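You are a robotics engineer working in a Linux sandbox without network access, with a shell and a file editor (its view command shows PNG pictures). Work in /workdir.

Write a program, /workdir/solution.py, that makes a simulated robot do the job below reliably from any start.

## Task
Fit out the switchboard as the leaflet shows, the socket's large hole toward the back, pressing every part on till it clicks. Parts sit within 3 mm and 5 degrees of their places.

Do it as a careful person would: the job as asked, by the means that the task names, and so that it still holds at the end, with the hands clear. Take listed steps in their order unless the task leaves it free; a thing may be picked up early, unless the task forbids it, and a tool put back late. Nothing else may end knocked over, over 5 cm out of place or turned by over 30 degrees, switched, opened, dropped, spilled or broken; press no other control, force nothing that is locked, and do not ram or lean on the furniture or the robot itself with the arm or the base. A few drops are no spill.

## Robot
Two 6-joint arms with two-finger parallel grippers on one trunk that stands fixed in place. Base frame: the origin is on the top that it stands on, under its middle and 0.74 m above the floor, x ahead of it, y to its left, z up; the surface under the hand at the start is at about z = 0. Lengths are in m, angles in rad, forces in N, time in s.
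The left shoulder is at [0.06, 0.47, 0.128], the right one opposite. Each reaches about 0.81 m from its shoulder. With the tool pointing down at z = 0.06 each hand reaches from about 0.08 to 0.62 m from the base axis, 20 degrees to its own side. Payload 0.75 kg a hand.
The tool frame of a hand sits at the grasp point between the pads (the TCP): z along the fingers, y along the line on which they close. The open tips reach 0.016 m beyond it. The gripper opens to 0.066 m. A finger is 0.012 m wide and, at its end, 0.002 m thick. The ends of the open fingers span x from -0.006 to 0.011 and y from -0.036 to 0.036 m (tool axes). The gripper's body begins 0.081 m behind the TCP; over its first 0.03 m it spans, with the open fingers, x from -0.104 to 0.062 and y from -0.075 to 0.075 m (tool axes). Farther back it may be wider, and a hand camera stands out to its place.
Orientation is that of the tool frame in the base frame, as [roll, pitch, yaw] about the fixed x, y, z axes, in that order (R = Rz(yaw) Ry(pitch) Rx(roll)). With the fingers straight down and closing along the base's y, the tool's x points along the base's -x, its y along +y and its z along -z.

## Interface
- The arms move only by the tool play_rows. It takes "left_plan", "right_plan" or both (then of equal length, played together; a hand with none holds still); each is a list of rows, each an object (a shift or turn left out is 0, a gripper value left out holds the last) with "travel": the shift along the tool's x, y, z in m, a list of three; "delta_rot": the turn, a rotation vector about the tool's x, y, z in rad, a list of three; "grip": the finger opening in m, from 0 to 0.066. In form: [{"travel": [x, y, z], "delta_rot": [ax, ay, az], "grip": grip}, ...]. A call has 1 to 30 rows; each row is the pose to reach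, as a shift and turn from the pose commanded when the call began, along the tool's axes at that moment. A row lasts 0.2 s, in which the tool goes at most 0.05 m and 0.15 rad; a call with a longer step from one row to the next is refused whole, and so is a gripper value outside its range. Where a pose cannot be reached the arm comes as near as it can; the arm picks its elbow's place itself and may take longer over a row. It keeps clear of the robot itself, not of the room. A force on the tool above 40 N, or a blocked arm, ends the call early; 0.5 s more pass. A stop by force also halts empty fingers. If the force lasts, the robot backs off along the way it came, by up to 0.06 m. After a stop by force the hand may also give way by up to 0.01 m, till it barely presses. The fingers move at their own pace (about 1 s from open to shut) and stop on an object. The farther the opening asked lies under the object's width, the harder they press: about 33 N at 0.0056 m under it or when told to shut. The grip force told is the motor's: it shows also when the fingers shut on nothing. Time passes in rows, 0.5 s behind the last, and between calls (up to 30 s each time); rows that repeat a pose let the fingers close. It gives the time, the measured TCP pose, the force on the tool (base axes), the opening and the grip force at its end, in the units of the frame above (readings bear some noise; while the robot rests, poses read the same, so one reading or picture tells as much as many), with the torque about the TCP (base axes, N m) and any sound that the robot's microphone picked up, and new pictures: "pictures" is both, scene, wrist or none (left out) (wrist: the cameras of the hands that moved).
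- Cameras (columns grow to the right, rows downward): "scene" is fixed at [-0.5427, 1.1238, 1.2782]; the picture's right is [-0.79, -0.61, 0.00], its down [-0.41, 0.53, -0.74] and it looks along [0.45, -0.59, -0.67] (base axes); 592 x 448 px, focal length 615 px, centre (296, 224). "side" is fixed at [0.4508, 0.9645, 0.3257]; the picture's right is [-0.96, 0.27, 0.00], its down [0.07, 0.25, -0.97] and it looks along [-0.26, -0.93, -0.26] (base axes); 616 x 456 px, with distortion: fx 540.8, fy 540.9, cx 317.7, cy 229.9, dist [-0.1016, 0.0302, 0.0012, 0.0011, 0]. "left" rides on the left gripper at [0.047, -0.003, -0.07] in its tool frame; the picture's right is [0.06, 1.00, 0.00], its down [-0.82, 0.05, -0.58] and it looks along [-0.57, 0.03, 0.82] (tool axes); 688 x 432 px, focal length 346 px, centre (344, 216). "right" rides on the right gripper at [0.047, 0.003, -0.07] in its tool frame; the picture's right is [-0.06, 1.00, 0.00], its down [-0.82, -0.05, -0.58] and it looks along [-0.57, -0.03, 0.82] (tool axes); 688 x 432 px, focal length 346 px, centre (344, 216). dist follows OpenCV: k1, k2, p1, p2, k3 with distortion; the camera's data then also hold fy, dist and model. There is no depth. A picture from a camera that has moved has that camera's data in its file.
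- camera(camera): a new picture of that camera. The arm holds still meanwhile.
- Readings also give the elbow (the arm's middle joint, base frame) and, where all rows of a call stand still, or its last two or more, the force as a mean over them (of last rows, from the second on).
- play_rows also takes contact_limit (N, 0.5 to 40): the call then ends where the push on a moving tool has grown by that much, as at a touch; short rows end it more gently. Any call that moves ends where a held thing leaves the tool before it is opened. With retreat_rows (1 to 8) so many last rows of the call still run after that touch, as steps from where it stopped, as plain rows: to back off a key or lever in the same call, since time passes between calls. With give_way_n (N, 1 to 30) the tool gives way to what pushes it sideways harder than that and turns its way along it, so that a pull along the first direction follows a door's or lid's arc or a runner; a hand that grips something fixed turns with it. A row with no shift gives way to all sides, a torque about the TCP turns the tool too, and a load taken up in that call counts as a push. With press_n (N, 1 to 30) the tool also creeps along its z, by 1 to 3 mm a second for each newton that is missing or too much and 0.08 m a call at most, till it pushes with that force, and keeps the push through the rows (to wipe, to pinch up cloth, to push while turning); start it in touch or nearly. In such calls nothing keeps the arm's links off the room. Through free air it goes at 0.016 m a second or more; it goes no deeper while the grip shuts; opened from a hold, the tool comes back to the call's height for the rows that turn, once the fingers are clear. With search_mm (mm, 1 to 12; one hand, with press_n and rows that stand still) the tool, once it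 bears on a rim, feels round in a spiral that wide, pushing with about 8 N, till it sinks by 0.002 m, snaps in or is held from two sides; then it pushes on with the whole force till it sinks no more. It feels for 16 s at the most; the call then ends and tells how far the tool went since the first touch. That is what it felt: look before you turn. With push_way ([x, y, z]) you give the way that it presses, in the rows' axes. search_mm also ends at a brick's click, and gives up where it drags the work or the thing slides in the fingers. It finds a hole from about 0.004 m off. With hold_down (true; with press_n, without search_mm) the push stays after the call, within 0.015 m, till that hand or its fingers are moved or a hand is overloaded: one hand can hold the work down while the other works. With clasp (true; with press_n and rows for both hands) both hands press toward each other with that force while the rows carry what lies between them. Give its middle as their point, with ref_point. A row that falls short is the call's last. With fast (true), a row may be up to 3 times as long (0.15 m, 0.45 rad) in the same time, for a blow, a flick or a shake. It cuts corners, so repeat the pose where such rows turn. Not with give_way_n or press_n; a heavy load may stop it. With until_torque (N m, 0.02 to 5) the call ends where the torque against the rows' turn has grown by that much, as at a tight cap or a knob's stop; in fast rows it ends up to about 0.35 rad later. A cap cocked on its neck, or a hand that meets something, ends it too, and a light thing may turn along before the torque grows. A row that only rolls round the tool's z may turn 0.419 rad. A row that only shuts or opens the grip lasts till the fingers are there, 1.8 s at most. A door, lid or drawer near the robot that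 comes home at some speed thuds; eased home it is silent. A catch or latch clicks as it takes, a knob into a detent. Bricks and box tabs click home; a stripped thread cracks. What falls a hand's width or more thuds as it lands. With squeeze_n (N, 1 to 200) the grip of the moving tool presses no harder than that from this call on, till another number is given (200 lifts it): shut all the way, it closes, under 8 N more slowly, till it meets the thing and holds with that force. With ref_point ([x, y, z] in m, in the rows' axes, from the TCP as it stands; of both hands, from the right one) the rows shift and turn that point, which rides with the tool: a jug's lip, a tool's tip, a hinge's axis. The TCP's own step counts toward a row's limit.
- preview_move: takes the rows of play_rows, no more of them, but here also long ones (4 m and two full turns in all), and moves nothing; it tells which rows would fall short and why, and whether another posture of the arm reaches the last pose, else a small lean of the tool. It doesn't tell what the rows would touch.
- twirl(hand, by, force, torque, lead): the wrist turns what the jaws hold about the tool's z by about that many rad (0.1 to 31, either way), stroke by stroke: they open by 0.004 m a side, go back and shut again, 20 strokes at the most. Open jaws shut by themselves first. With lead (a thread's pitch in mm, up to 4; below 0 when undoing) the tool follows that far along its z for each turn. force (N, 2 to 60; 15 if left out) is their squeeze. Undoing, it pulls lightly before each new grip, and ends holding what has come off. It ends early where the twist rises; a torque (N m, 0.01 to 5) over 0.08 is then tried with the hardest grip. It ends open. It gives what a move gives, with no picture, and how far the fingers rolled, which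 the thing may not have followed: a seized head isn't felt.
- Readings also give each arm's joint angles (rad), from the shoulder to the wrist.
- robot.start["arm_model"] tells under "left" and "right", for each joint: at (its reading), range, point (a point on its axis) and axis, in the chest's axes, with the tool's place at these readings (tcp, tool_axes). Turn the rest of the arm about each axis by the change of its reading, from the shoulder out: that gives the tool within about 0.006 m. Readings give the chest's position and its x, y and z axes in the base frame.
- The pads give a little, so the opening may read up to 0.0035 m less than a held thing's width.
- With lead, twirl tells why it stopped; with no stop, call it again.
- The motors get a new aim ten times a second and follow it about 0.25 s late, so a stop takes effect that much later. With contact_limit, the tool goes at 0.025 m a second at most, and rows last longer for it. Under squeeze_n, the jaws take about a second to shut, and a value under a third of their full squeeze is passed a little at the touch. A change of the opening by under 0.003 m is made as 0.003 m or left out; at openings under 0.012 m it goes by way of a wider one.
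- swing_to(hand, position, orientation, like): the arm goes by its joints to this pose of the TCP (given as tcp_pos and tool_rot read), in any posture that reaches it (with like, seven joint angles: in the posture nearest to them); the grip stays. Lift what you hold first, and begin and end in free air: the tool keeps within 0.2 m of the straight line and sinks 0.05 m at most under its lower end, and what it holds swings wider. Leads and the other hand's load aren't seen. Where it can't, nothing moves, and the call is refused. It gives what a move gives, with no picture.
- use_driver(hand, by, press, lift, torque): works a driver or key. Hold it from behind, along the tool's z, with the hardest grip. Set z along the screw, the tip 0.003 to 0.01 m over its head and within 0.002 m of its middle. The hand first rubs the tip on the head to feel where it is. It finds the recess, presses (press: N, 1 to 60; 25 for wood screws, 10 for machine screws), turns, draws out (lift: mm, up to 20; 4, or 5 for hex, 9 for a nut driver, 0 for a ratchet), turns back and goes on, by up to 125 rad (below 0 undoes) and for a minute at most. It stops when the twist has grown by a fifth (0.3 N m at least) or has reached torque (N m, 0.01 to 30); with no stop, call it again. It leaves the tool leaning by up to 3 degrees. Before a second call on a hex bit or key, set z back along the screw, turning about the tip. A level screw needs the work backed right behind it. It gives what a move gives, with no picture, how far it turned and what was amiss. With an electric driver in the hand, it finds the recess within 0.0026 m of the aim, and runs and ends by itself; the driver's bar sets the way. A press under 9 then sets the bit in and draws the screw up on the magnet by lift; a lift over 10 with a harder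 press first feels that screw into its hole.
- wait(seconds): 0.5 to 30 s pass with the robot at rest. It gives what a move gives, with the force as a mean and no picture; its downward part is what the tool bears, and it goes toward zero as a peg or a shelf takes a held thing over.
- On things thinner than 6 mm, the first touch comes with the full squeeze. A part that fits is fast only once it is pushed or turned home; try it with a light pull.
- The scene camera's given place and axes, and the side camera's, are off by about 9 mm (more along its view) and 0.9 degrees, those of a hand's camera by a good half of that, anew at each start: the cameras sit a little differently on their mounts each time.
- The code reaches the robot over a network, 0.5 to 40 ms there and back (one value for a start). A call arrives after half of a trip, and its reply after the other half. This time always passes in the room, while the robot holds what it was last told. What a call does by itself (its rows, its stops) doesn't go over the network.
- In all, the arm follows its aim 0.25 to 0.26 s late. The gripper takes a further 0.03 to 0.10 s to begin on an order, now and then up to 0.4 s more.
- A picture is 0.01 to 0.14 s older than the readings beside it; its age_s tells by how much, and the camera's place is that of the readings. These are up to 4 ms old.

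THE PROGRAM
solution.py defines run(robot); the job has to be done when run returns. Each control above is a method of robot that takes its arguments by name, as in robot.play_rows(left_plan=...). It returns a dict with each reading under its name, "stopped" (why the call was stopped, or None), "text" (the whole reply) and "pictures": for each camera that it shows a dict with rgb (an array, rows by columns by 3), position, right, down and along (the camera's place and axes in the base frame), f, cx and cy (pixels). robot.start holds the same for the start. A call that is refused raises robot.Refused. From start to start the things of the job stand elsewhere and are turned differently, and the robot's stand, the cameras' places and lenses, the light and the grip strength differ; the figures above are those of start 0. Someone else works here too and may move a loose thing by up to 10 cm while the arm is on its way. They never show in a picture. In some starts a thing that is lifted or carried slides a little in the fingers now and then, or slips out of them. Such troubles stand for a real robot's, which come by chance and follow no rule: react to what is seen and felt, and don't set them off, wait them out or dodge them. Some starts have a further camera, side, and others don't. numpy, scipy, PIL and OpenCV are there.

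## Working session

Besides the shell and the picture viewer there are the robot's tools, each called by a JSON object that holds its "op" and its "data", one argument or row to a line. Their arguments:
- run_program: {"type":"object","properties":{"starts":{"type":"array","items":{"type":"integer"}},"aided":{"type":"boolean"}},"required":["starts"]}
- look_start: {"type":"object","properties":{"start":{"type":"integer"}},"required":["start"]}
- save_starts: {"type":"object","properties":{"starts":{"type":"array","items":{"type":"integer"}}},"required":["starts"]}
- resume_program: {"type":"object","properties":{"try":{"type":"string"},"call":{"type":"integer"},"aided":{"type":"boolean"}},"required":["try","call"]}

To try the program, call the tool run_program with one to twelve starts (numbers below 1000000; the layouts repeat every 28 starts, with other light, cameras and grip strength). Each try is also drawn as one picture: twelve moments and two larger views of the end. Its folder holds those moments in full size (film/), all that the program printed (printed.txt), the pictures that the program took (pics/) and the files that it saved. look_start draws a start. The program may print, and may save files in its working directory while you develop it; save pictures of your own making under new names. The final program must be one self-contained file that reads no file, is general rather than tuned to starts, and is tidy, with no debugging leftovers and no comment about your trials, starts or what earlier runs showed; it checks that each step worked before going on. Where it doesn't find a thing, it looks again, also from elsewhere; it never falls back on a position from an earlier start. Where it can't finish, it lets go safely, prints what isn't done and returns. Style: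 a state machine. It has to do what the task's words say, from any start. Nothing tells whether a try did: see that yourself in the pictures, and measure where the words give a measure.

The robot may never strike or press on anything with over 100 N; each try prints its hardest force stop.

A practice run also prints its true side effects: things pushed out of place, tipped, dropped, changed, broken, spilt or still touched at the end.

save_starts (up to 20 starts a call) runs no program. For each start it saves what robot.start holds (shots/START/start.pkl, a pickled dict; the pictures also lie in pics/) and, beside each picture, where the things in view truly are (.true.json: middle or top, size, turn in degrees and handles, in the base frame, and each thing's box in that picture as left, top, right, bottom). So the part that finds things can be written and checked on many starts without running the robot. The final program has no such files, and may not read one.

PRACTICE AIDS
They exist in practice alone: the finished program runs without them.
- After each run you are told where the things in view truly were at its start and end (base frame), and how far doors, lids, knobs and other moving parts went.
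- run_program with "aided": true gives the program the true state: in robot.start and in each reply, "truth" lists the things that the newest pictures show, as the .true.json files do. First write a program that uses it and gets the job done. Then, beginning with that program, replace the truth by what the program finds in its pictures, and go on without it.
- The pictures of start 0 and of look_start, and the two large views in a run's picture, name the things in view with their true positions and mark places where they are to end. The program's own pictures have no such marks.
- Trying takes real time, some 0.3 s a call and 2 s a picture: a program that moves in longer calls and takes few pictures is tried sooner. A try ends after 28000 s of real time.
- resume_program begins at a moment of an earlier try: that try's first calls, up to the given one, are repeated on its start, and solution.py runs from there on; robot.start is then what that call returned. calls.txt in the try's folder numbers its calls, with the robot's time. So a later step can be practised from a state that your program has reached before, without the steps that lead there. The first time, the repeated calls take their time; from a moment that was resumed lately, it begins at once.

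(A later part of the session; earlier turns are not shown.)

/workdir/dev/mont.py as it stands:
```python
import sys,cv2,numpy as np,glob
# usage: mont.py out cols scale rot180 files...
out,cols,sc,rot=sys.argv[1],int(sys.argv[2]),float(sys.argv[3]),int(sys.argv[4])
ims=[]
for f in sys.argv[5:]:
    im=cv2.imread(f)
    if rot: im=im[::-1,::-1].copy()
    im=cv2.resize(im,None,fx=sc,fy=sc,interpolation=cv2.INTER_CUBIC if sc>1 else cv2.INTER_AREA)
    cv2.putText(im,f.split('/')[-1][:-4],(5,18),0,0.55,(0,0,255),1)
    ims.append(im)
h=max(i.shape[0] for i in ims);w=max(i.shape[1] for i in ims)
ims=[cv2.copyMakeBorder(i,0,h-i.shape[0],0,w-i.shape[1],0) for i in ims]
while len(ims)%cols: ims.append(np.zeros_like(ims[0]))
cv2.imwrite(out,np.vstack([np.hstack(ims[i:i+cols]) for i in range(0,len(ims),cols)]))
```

View /tmp/a.png

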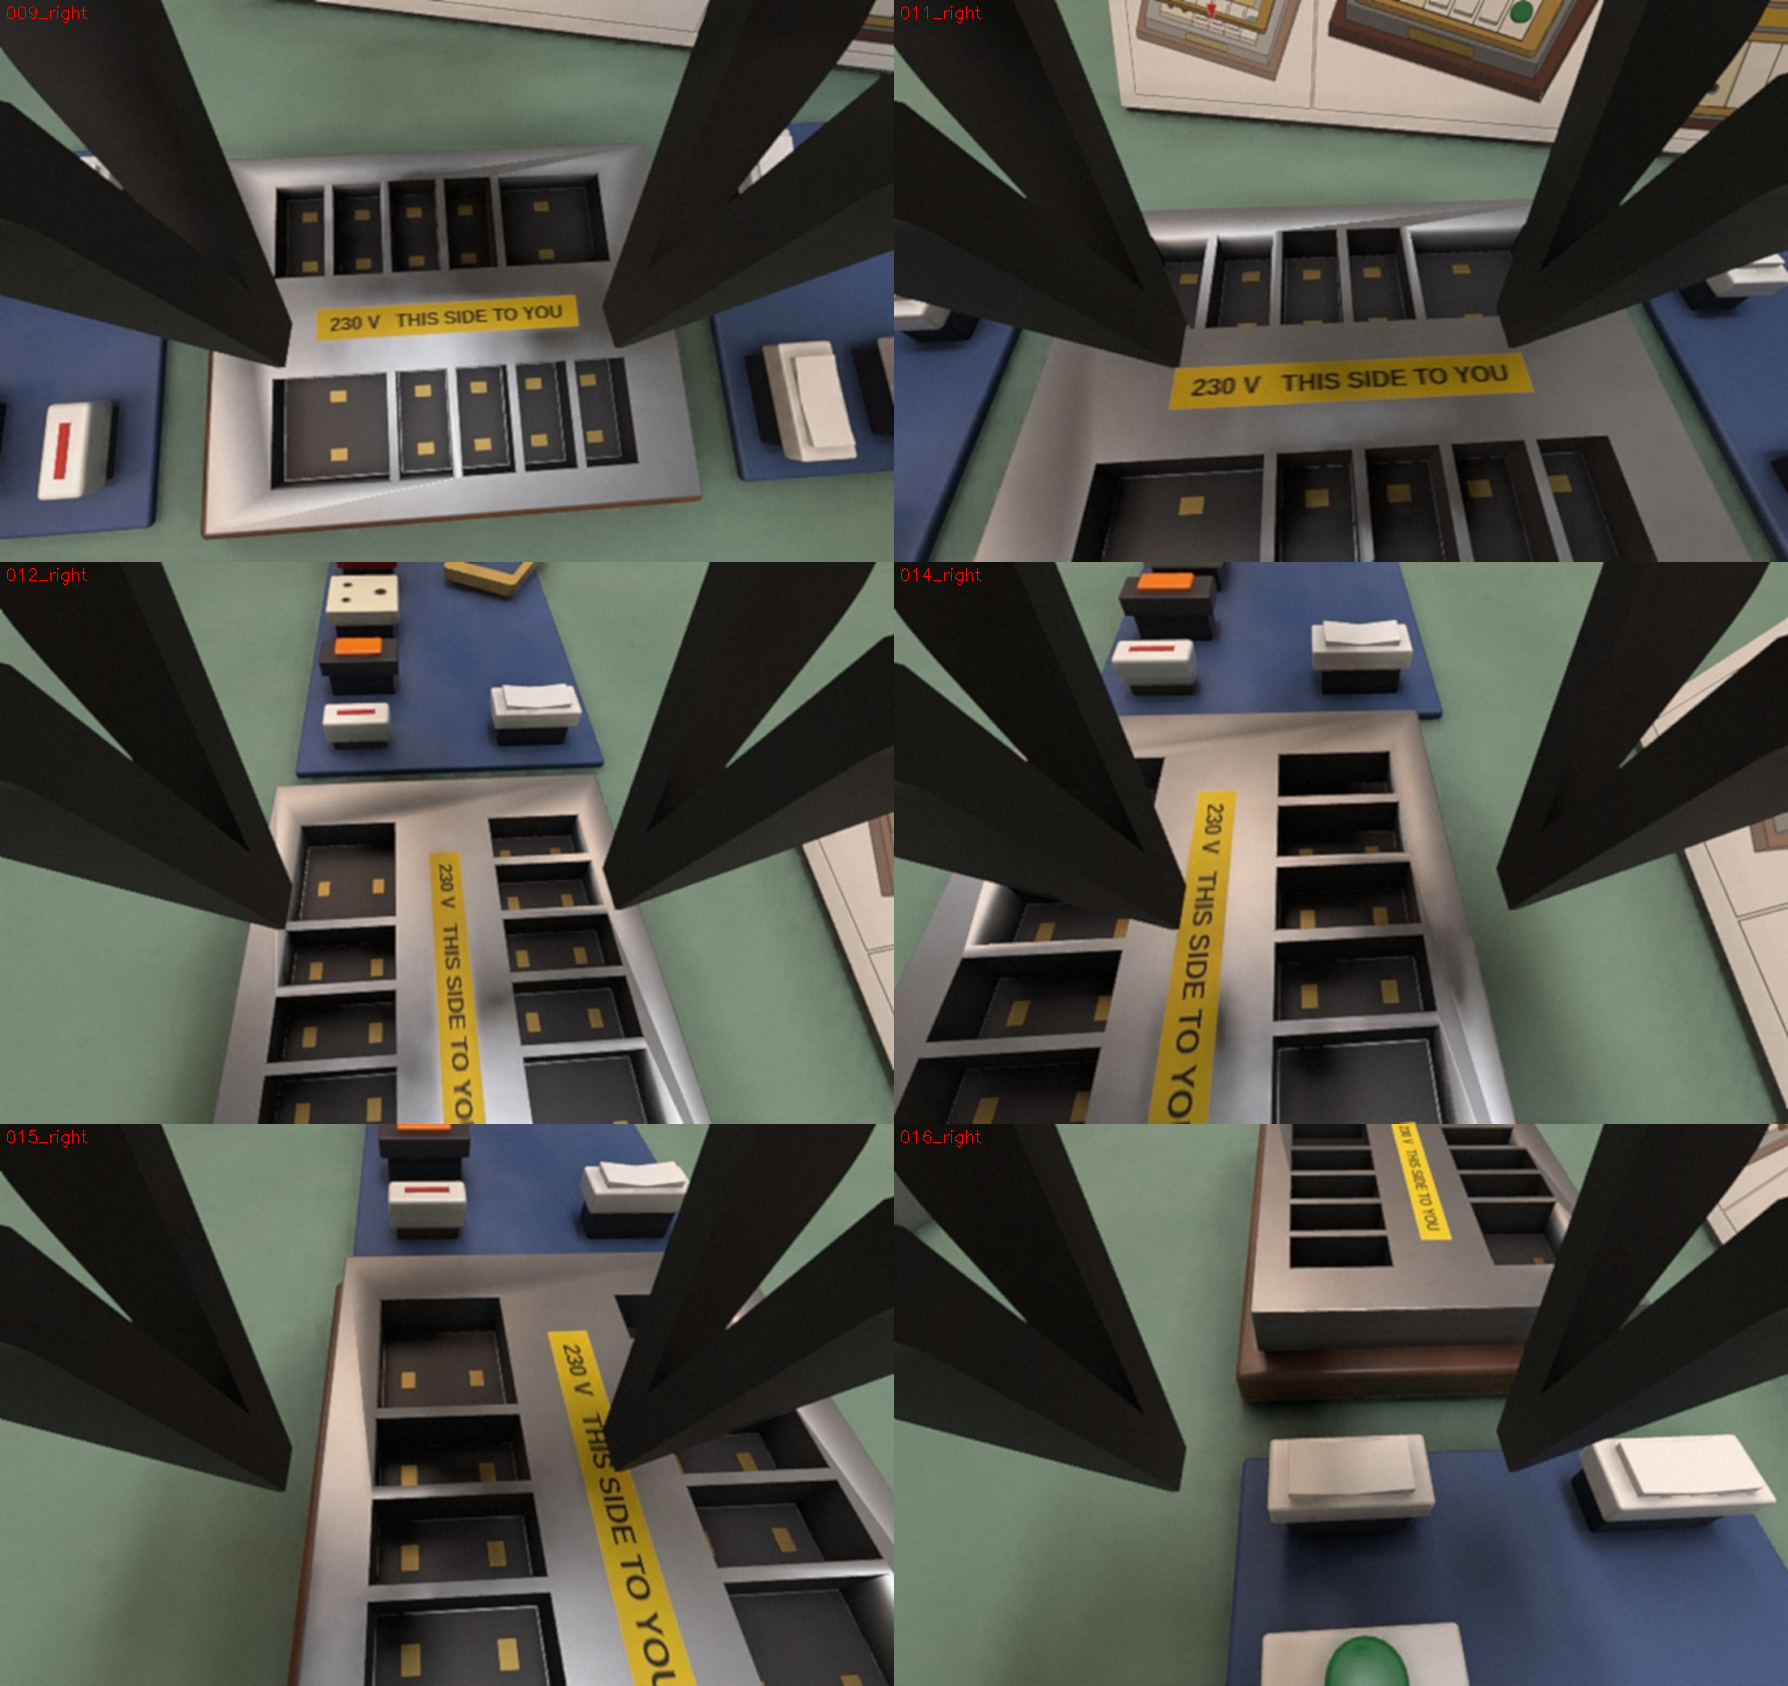

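View /tmp/b.png

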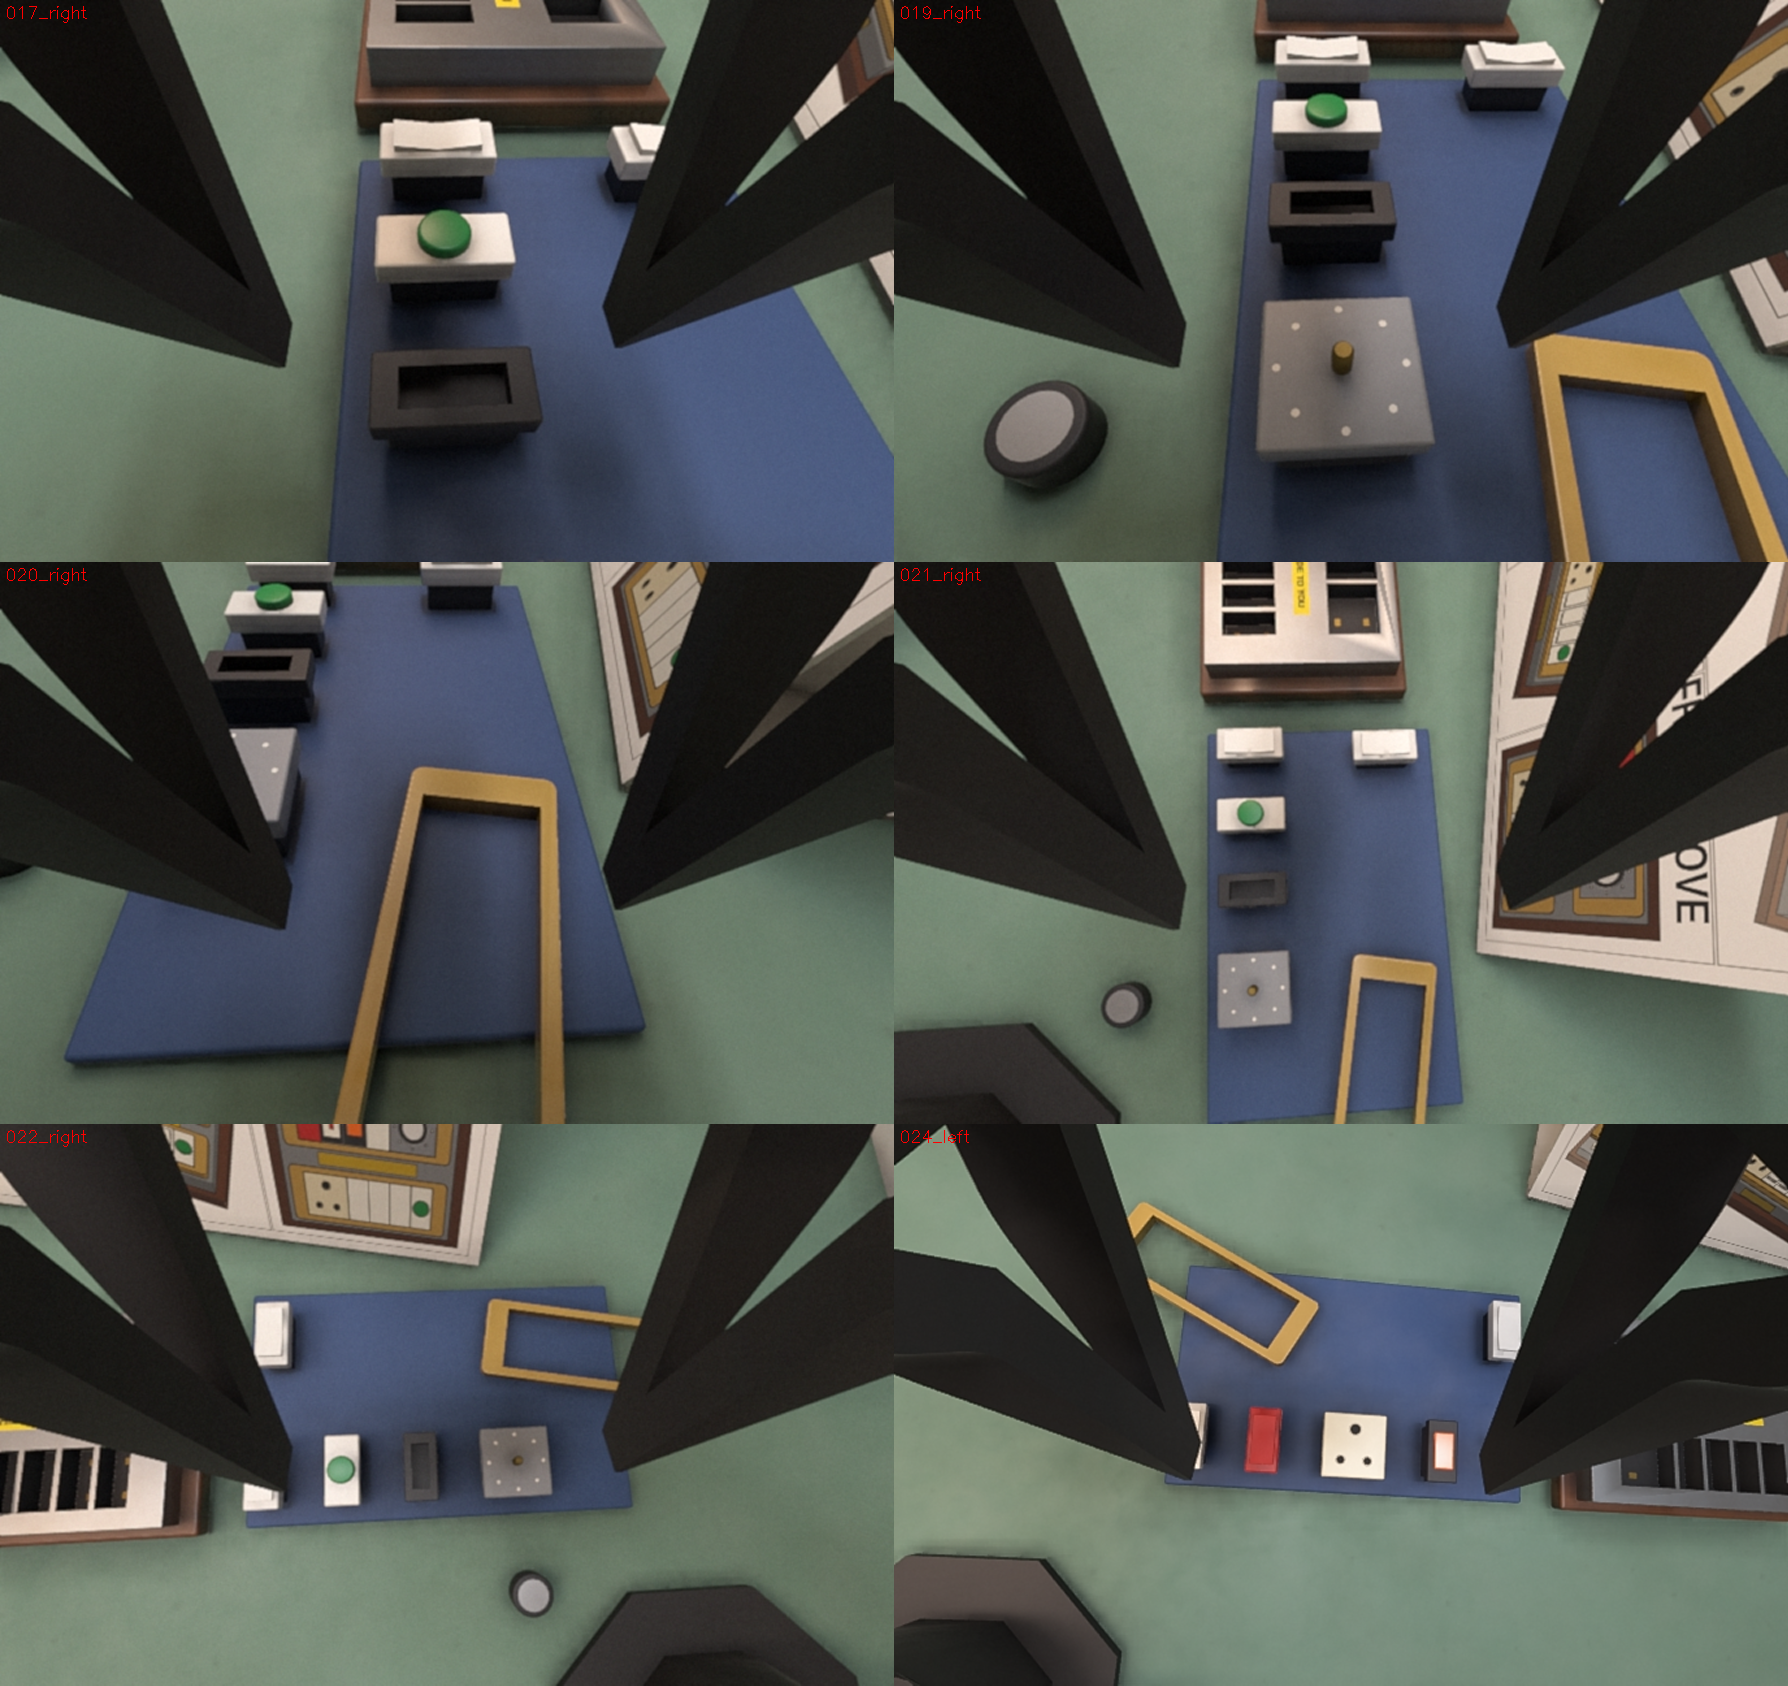

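View /tmp/c.png

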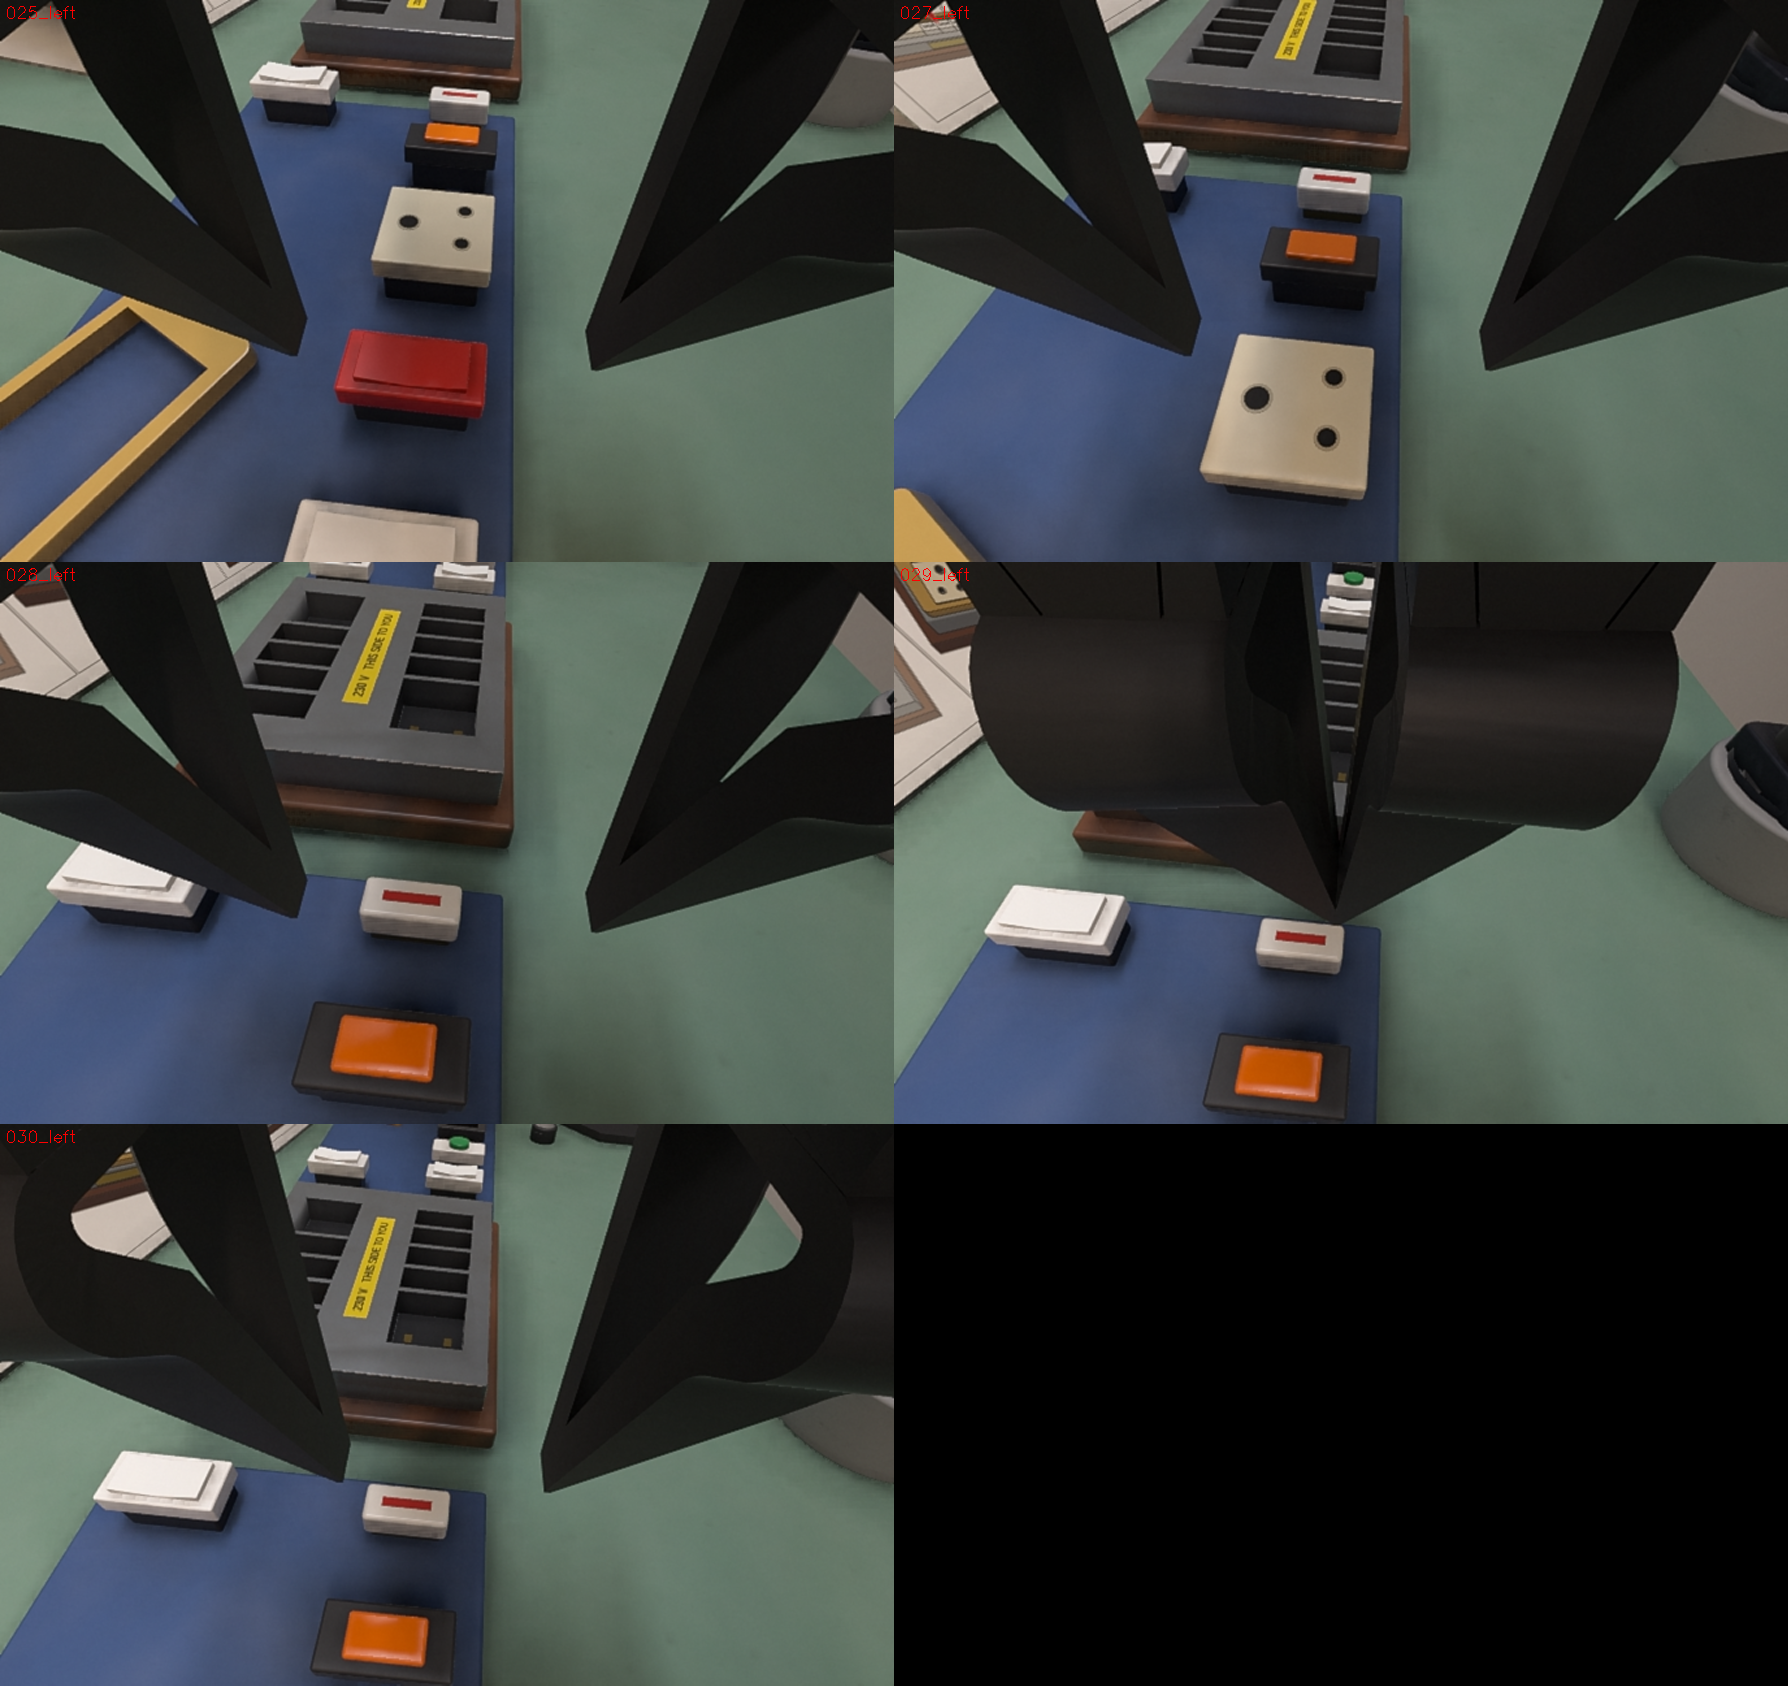

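```bash
cd /workdir
cat > dev/kin.py <<'E'
import numpy as np
from scipy.spatial.transform import Rotation as Rot
J=[0,1,3,4,5,6]
class Kin:
    def __init__(s,m,chest=(0,0,0.128)):
        s.at=np.array(m['at'])[J]; s.pt=np.array(m['point'])[J]+chest; s.ax=np.array(m['axis'])[J]; s.ax/=np.linalg.norm(s.ax,axis=1)[:,None]
        s.p=np.array(m['tcp'])+chest; s.R=Rot.from_matrix(np.array(m['tool_axes']).T).as_matrix()
    def fk(s,q,full=False):
        R=np.eye(3);t=np.zeros(3);P=[];A=[]
        for i in range(6):
            P.append(R@s.pt[i]+t);A.append(R@s.ax[i])
            Ri=Rot.from_rotvec(s.ax[i]*(q[i]-s.at[i])).as_matrix()
            t=t+R@(s.pt[i]-Ri@s.pt[i]);R=R@Ri
        p=R@s.p+t;R=R@s.R
        if full:
            P=np.array(P);A=np.array(A)
            return p,R,np.vstack([np.cross(A,p-P).T,A.T]),P,A
        return p,R
    def ik(s,p,R,q):
        q=np.array(q,float)
        for _ in range(30):
            p0,R0,Jm,_,_=s.fk(q,True)
            e=np.r_[p-p0,Rot.from_matrix(R@R0.T).as_rotvec()]
            q+=np.linalg.solve(Jm,e)
            if np.abs(e).max()<1e-7:break
        return q
E
cat > dev/a1.py <<'E'
import pickle,sys; sys.path.insert(0,'dev')
from kin import *
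np.set_printoptions(suppress=True,linewidth=200,precision=1)
log=pickle.load(open(sys.argv[1],'rb'))
st=log[0][2]
K={h:Kin(st['arm_model'][h]) for h in('left','right')}
prev={}
for i,(n,k,r) in enumerate(log[1:],1):
    h='left' if 'left_plan' in k else 'right'
    q=np.array(r[h+'_joint angles'])[J]
    p,R=K[h].fk(q)
    pm=np.array(r[h+'_tcp_pos']);Rm=Rot.from_euler('xyz',r[h+'_tool_rot']).as_matrix()
    qm=K[h].ik(pm,Rm,q); qc=K[h].ik(*r['cmd'][h],q)
    pq=prev.get(h,(qm,qc));prev[h]=(qm,qc)
    print(i,h[0],'fkerr',(p-pm)*1e3,'dcmd',(qc-pq[1])*1e3,'lag',(qm-qc)*1e3)
E
python3 dev/a1.py runs/004_start20/log.pkl; python3 - <<'E'
import pickle,numpy as np
for s in range(0,30,2):
    st=pickle.load(open(f'/workdir/shots/{s}/start.pkl','rb'))
    from scipy.spatial.transform import Rotation as Rot
    for h in('left','right'):
        p=st['pictures'][h];R=Rot.from_euler('xyz',st[h+'_tool_rot']).as_matrix()
        print(s,h,np.round(R.T@(p['position']-st[h+'_tcp_pos']),4),np.round(R.T@p['along'],3),np.round(R.T@p['right'],3),p['f'],p['cx'],p['cy'],p['rgb'].shape,p.get('dist'),p.get('fy'))
E
```

```text
1 l fkerr [-0.   0.1 -0. ] dcmd [0. 0. 0. 0. 0. 0.] lag [ 4.6  7.4 -7.9 -1.6  4.3  4.4]
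2 r fkerr [ 0.1  0.1 -0.5] dcmd [0. 0. 0. 0. 0. 0.] lag [ 4.1 -4.9  5.2 -4.3  1.7 -1.8]
3 r fkerr [-0.4  0.3 -0.2] dcmd [-105.7 -332.   496.5   16.5 -184.6  -60.1] lag [ 5.6 17.  -7.5 -7.   5.7  5.5]
4 r fkerr [-0.   0.3 -0.4] dcmd [-154.5 -244.3  295.6   19.3  -84.8 -137.6] lag [ 3.9  7.7 -0.9 -4.   3.   7.4]
5 r fkerr [-0.2  0.2  0.6] dcmd [  17.8   78.2  179.4  -12.  -247.2   75.8] lag [ -1.2 -10.1  -2.1  -0.2   2.8   1. ]
6 r fkerr [-0.6  0.1 -0.1] dcmd [ 116.   180.  -226.2  -10.5   71.9  104.2] lag [-1.6 -8.1  9.9 -1.8 -3.5 -0.7]
7 r fkerr [-0.2  0.1 -0.1] dcmd [ 107.9  276.8 -407.1   -5.4  152.5   73.8] lag [ 2.3 -3.3  6.2 -3.6 -2.2  1.3]
8 r fkerr [-0.1  0.4  0.3] dcmd [-134.2  235.7 -156.8  602.6  262.  -289.2] lag [  4.4  -5.1   0.2 -11.3  -0.6   6.7]
9 r fkerr [ 0.6 -0.4  0.7] dcmd [ 140.5 -174.8  337.5 -354.4 -419.9  115.3] lag [-0.3 22.3 -5.2 -2.3  1.7 -3.5]
10 r fkerr [-0.3  0.1 -0.3] dcmd [    0.5   -19.4   -69.7    -1.     89.4 -1570.1] lag [-1.  24.1  1.1 -3.8  4.4  4.9]
11 r fkerr [-0.3 -0.4 -0.7] dcmd [-69.8 109.6 -14.7  -0.1 -94.9 -69.7] lag [-0.1 -4.4  7.1 -5.1  8.4  4.3]
12 r fkerr [ 0.1 -0.2  0.1] dcmd [ 135.4 -124.5  210.1    0.1  -85.6  135.4] lag [ 2.1 22.9 -5.  -5.2  6.2 -2. ]
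13 r fkerr [-0.2  0.1  0.4] dcmd [-184.6 -420.5  616.7   -0.2 -196.3 -184.5] lag [ 3.3 11.2 -6.5 -4.5  7.2  5.7]
14 r fkerr [ 0.4  0.  -0.1] dcmd [-199.  -211.1  240.8   -0.1  -29.8 -198.9] lag [ 3.1  8.5 -4.  -4.6  1.5  5.7]
15 r fkerr [-0.1 -0.   0.3] dcmd [-233.4 -143.2  133.5   -0.1    9.6 -233.3] lag [ 5.9  2.9 -2.  -0.3 -7.2  6.3]
16 r fkerr [ 0.5 -0.   0.3] dcmd [-341.8  184.1 -176.1   -0.1   -8.3 -341.7] lag [  3.4 -11.9   9.5   8.1   1.7  -0.6]
17 r fkerr [ 0.  -0.2  0.2] dcmd [ 631.1  108.2 -649.7 -309.6  854.3  580.1] lag [-1.3 -9.4 10.4  3.7 -5.1  1.4]
18 r fkerr [-0.  -0.1  0.1] dcmd [-260.4  -88.7   99.4  551.1   44.6 1404.3] lag [ -0.9   5.2  -2.2  -2.2   0.3 -11.9]
19 l fkerr [0.3 0.2 0. ] dcmd [  18.   235.8 -352.6  284.3  452.7   68.2] lag [ -2.1 -16.2  15.7  -6.2  -8.   -7.1]
20 l fkerr [ 0.4 -0.3  0. ] dcmd [   54.8  -178.    722.4  -285.5  -880.3 -1565.9] lag [ 2.8  6.2 -6.1  2.8  2.6  4.6]
21 l fkerr [-0.2  0.6 -0.6] dcmd [ 190.9  184.9 -203.4    0.1   18.5  190.8] lag [ -2.7 -12.8   8.8   3.7  -6.2  -6.3]
22 l fkerr [0.6 0.4 0. ] dcmd [ 140.2  223.2 -296.2    0.1   73.1  140.1] lag [ -0.5 -14.5  13.   -1.6  -7.4  -2.6]
23 l fkerr [ 0.  -0.  -0.2] dcmd [  0.  -49.2 -74.9   0.  124.1  -0. ] lag [-0.5  9.2  8.5 -2.1 -2.8 -1.6]
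24 l fkerr [-0.   0.2 -0.4] dcmd [ 0.  0. -0.  0.  0.  0.] lag [-0.4  8.9  1.2 -2.1  4.8 -3.5]
25 l fkerr [-0.   0.2  0.1] dcmd [-4.5  3.  -4.2 -0.   1.1 -4.5] lag [ 4.6  5.5  4.8 -3.   4.1  3.8]
26 l fkerr [0.3 0.  0.3] dcmd [-4.4  3.1 -4.2 -0.   1.1 -4.4] lag [ 4.2  2.3  6.  -2.4  3.   3.2]
27 l fkerr [-0.   0.1  0.1] dcmd [-4.4  3.1 -4.3 -0.   1.2 -4.4] lag [ 4.4 -1.6  9.6 -3.3  0.6  3.6]
28 l fkerr [ 0.3 -0.   0.3] dcmd [-4.4  3.1 -4.3 -0.   1.2 -4.4] lag [ 3.4 -5.   9.1 -1.  -1.1  2. ]
29 l fkerr [-0.1 -0.4  0.4] dcmd [-4.4  3.1 -4.3 -0.   1.2 -4.4] lag [ 4.1 -7.8 10.1 -2.5 -1.3  3.1]
30 l fkerr [-0.2 -0.3  0.4] dcmd [ 4.4 -3.1  4.3  0.  -1.2  4.4] lag [-0.4 -4.2  5.2 -2.5  0.  -1.4]
31 l fkerr [ 0.1 -0.2  0.3] dcmd [ 4.4 -3.1  4.3  0.  -1.2  4.4] lag [-1.  -1.4  0.8 -2.5  1.5 -2. ]
32 l fkerr [0.  0.1 0.3] dcmd [ 4.4 -3.1  4.3  0.  -1.2  4.4] lag [-1.2  2.7 -4.7 -2.5  3.  -2.2]
33 l fkerr [-0.1 -0.2  0.3] dcmd [ 4.4 -3.1  4.2  0.  -1.1  4.4] lag [-2.   4.5 -4.1 -1.   2.5 -3.5]
34 l fkerr [0.3 0.1 0.2] dcmd [ 4.5 -3.   4.2  0.  -1.1  4.5] lag [-1.9  7.4 -6.3 -2.   3.5 -3. ]
35 l fkerr [ 0.  -0.2  0.3] dcmd [ 4.5 -3.   4.1  0.  -1.1  4.5] lag [-1.3 10.3 -5.  -2.1  1.6 -4.4]
36 l fkerr [-0.4  0.4 -0.4] dcmd [ 4.5 -3.   4.1  0.  -1.1  4.5] lag [-0.1 12.7 -4.7 -3.6  1.5 -2.7]
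37 l fkerr [-0.2  0.1 -0.3] dcmd [-2.5 -5.4  7.4 -0.  -2.  -2.5] lag [ 2.5 13.3 -7.2 -3.6  3.4 -0.1]
38 l fkerr [ 0.1 -0.4 -0.3] dcmd [-2.5 -5.4  7.3 -0.  -1.9 -2.5] lag [ 4.  14.4 -7.6 -1.8  3.7  0.9]
39 l fkerr [0.1 0.7 0.1] dcmd [-2.5 -5.4  7.3 -0.  -1.9 -2.5] lag [ 4.2 11.4 -5.9 -2.6  2.3  1.3]
40 l fkerr [-0.3 -0.4  0.4] dcmd [-2.6 -5.4  7.3 -0.  -1.9 -2.6] lag [ 4.5 11.  -6.  -2.7  2.8  1.6]
41 l fkerr [ 0.  -0.3  0.1] dcmd [-2.6 -5.4  7.2 -0.  -1.8 -2.6] lag [ 3.7 11.3 -6.  -4.1  2.8  3.3]
42 l fkerr [ 0.  -0.4  0.1] dcmd [ 2.6  5.4 -7.2  0.   1.8  2.6] lag [ 1.   5.7  1.6 -4.1  0.9  0.6]
43 l fkerr [ 0.  -0.3 -0.1] dcmd [ 2.6  5.4 -7.3  0.   1.9  2.6] lag [ 0.3  0.7  7.6 -3.2  0.4 -2.5]
44 l fkerr [-0.3  0.2  0.2] dcmd [ 2.5  5.4 -7.3  0.   1.9  2.5] lag [-0.1 -3.2  9.9 -4.2 -1.  -2.6]
45 l fkerr [ 0.1  0.5 -0. ] dcmd [ 2.5  5.4 -7.3  0.   1.9  2.5] lag [-0.6 -9.1 10.2 -3.3 -2.9 -3.3]
46 l fkerr [-0.   0.4  0.2] dcmd [ 2.5  5.4 -7.4  0.   2.   2.5] lag [ -1.9 -10.3  10.9  -2.7  -5.4  -4.8]
47 l fkerr [-0.2  0.2 -0.4] dcmd [ 2.5  5.4 -7.4  0.   2.   2.5] lag [ -0.  -11.4  10.3  -2.7  -3.7  -2.9]
48 l fkerr [-0.4  0.   0.2] dcmd [ 2.4  5.5 -7.5  0.   2.   2.4] lag [ -1.1 -10.3   7.8  -2.7  -2.3  -4. ]
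49 l fkerr [-0.4  0.  -0.4] dcmd [ 0.  -2.  -4.2  0.   6.3 -0. ] lag [-1.1 -8.2  7.4 -2.7 -4.  -4. ]
50 l fkerr [-0.3 -0.1 -0.3] dcmd [ 0.  -2.  -4.2  0.   6.3 -0. ] lag [-1.2 -6.9 11.1 -2.3 -7.7 -4.3]
51 l fkerr [-0.1 -0.1 -0. ] dcmd [ 0.  -2.  -4.3  0.   6.3 -0. ] lag [ 0.2 -4.2 10.3 -4.3 -6.  -2.2]
52 l fkerr [0.3 0.1 0.1] dcmd [ 0.  -1.9 -4.3  0.   6.3 -0. ] lag [ 0.7 -2.7  9.7 -3.  -5.1 -0.2]
53 l fkerr [ 0.   0.2 -0.1] dcmd [ 0.  -1.9 -4.4  0.   6.3 -0. ] lag [ 0.2 -0.5  9.8 -3.  -7.4 -0.7]
54 l fkerr [ 0.   0.3 -0.2] dcmd [-0.   1.9  4.4 -0.  -6.3  0. ] lag [ 0.3 -2.2  4.8 -3.  -0.7 -0.6]
55 l fkerr [-0.1  0.4 -0.4] dcmd [-0.   1.9  4.3 -0.  -6.3  0. ] lag [ 0.4 -4.1 -0.4 -3.3  2.7 -0.4]
56 l fkerr [-0.1  0.2 -0.2] dcmd [-0.   2.   4.3 -0.  -6.3  0. ] lag [ 0.3 -6.1 -3.9 -3.7  4.7 -0.4]
57 l fkerr [ 0.2 -0.1  0.1] dcmd [-0.   2.   4.2 -0.  -6.3  0. ] lag [ 0.4 -9.  -5.9 -3.4  2.9 -0.3]
58 l fkerr [0.2 0.1 0.1] dcmd [-0.   2.   4.2 -0.  -6.3  0. ] lag [ 0.2 -8.9 -6.  -2.6  5.6 -0.8]
59 l fkerr [0.  0.2 0. ] dcmd [-0.   2.1  4.2 -0.  -6.2  0. ] lag [ 1.  -7.7 -7.3 -4.5  4.8  0.6]
60 l fkerr [ 0.   0.1 -0.1] dcmd [-0.   2.1  4.1 -0.  -6.2  0. ] lag [ 0.3 -9.7 -5.6 -3.4  3.3 -0.4]
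0 left [ 0.0472 -0.003  -0.0697] [-0.573  0.033  0.819] [0.059 0.998 0.001] 345.9 344.0 216.0 (432, 688, 3) None None
0 right [ 0.0475  0.0036 -0.0694] [-0.573 -0.035  0.819] [-0.06   0.998 -0.   ] 345.9 344.0 216.0 (432, 688, 3) None None
2 left [ 0.0479 -0.0023 -0.0694] [-0.575  0.032  0.817] [0.058 0.998 0.001] 345.9 344.0 216.0 (432, 688, 3) None None
2 right [ 0.0469  0.0024 -0.0694] [-0.575 -0.035  0.817] [-0.062  0.998 -0.001] 345.9 344.0 216.0 (432, 688, 3) None None
4 left [ 0.0479 -0.0035 -0.0695] [-0.574  0.034  0.818] [0.061 0.998 0.001] 345.9 344.0 216.0 (432, 688, 3) None None
4 right [ 0.0464  0.003  -0.0691] [-0.574 -0.035  0.818] [-0.06   0.998  0.001] 345.9 344.0 216.0 (432, 688, 3) None None
6 left [ 0.0477 -0.0026 -0.0695] [-0.574  0.035  0.818] [0.061 0.998 0.   ] 345.9 344.0 216.0 (432, 688, 3) None None
6 right [ 0.0466  0.0028 -0.0693] [-0.574 -0.034  0.818] [-0.058  0.998  0.001] 345.9 344.0 216.0 (432, 688, 3) None None
8 left [ 0.0476 -0.0029 -0.0695] [-0.574  0.035  0.818] [ 0.059  0.998 -0.001] 345.9 344.0 216.0 (432, 688, 3) None None
8 right [ 0.0479  0.0031 -0.0696] [-0.575 -0.034  0.818] [-0.061  0.998 -0.001] 345.9 344.0 216.0 (432, 688, 3) None None
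10 left [ 0.0475 -0.0034 -0.0698] [-0.574  0.035  0.818] [ 0.06   0.998 -0.   ] 345.9 344.0 216.0 (432, 688, 3) None None
10 right [ 0.0473  0.0035 -0.0694] [-0.574 -0.035  0.818] [-0.06   0.998  0.001] 345.9 344.0 216.0 (432, 688, 3) None None
12 left [ 0.047  -0.0037 -0.0695] [-0.575  0.035  0.818] [ 0.059  0.998 -0.002] 345.9 344.0 216.0 (432, 688, 3) None None
12 right [ 0.0472  0.0033 -0.0696] [-0.574 -0.034  0.818] [-0.06   0.998 -0.001] 345.9 344.0 216.0 (432, 688, 3) None None
14 left [ 0.0482 -0.0034 -0.0693] [-0.573  0.034  0.819] [ 0.059  0.998 -0.   ] 345.9 344.0 216.0 (432, 688, 3) None None
14 right [ 0.0465  0.003  -0.0696] [-0.573 -0.035  0.819] [-0.061  0.998 -0.   ] 345.9 344.0 216.0 (432, 688, 3) None None
16 left [ 0.0475 -0.0021 -0.0695] [-0.575  0.035  0.818] [ 0.059  0.998 -0.001] 345.9 344.0 216.0 (432, 688, 3) None None
16 right [ 0.047   0.0022 -0.0695] [-0.574 -0.034  0.818] [-0.061  0.998 -0.002] 345.9 344.0 216.0 (432, 688, 3) None None
18 left [ 0.0465 -0.0032 -0.0698] [-0.573  0.036  0.819] [ 0.06   0.998 -0.002] 345.9 344.0 216.0 (432, 688, 3) None None
18 right [ 0.0477  0.0031 -0.0694] [-0.573 -0.033  0.819] [-0.06   0.998 -0.002] 345.9 344.0 216.0 (432, 688, 3) None None
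20 left [ 0.0468 -0.0031 -0.0697] [-0.575  0.035  0.817] [ 0.06   0.998 -0.001] 345.9 344.0 216.0 (432, 688, 3) None None
20 right [ 0.0478  0.003  -0.0694] [-0.575 -0.035  0.817] [-0.06   0.998  0.   ] 345.9 344.0 216.0 (432, 688, 3) None None
22 left [ 0.0473 -0.0033 -0.0696] [-0.573  0.035  0.819] [ 0.059  0.998 -0.002] 345.9 344.0 216.0 (432, 688, 3) None None
22 right [ 0.0475  0.0033 -0.0696] [-0.573 -0.034  0.818] [-0.06   0.998 -0.001] 345.9 344.0 216.0 (432, 688, 3) None None
24 left [ 0.0472 -0.0022 -0.0698] [-0.573  0.037  0.819] [ 0.061  0.998 -0.002] 345.9 344.0 216.0 (432, 688, 3) None None
24 right [ 0.0474  0.0021 -0.0692] [-0.574 -0.033  0.818] [-0.059  0.998 -0.   ] 345.9 344.0 216.0 (432, 688, 3) None None
26 left [ 0.0482 -0.003  -0.0696] [-0.575  0.034  0.818] [0.06  0.998 0.001] 345.9 344.0 216.0 (432, 688, 3) None None
26 right [ 0.0467  0.0031 -0.0692] [-0.575 -0.034  0.817] [-0.059  0.998 -0.001] 345.9 344.0 216.0 (432, 688, 3) None None
28 left [ 0.0468 -0.0034 -0.0697] [-0.575  0.035  0.817] [ 0.06   0.998 -0.   ] 345.9 344.0 216.0 (432, 688, 3) None None
28 right [ 0.0473  0.0034 -0.0698] [-0.574 -0.034  0.818] [-0.061  0.998 -0.002] 345.9 344.0 216.0 (432, 688, 3) None None
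```

```bash
cd /workdir && cat > dev/rect.py <<'E'
import pickle,sys,cv2,numpy as np
log=pickle.load(open('runs/004_start20/log.pkl','rb'))
def pic(i): 
    r=log[i][2]; return list(r['pictures'].values())[0]
for i in (8,11,14,20):
    im=pic(i)['rgb'][:,:,::-1]
    cv2.imwrite(f'/tmp/r{i}.png',im)
im=pic(8)['rgb'][:,:,::-1]
c=im[10:330,130:550]
c=cv2.resize(c,None,fx=4,fy=4,interpolation=cv2.INTER_CUBIC)
c=(255*(c/255.)**0.7).astype(np.uint8)
cv2.imwrite('/tmp/a.png',c)
print(log[8][2]['truth'][:2] if 'truth' in log[8][2] else None)
E
python3 dev/rect.py
```

```text
[{'name': 'switchboard box', 'centre': [0.293, -0.043, 0.019], 'size': [0.2, 0.156, 0.038], 'yaw': -90.0, 'tilt': 0, 'foot_top_z': [0.0, 0.038]}, {'name': 'red main switch', 'centre': [0.253, 0.281, 0.02], 'size': [0.022, 0.045, 0.028], 'yaw': -90.0, 'tilt': 0, 'foot_top_z': [0.006, 0.035]}]
```

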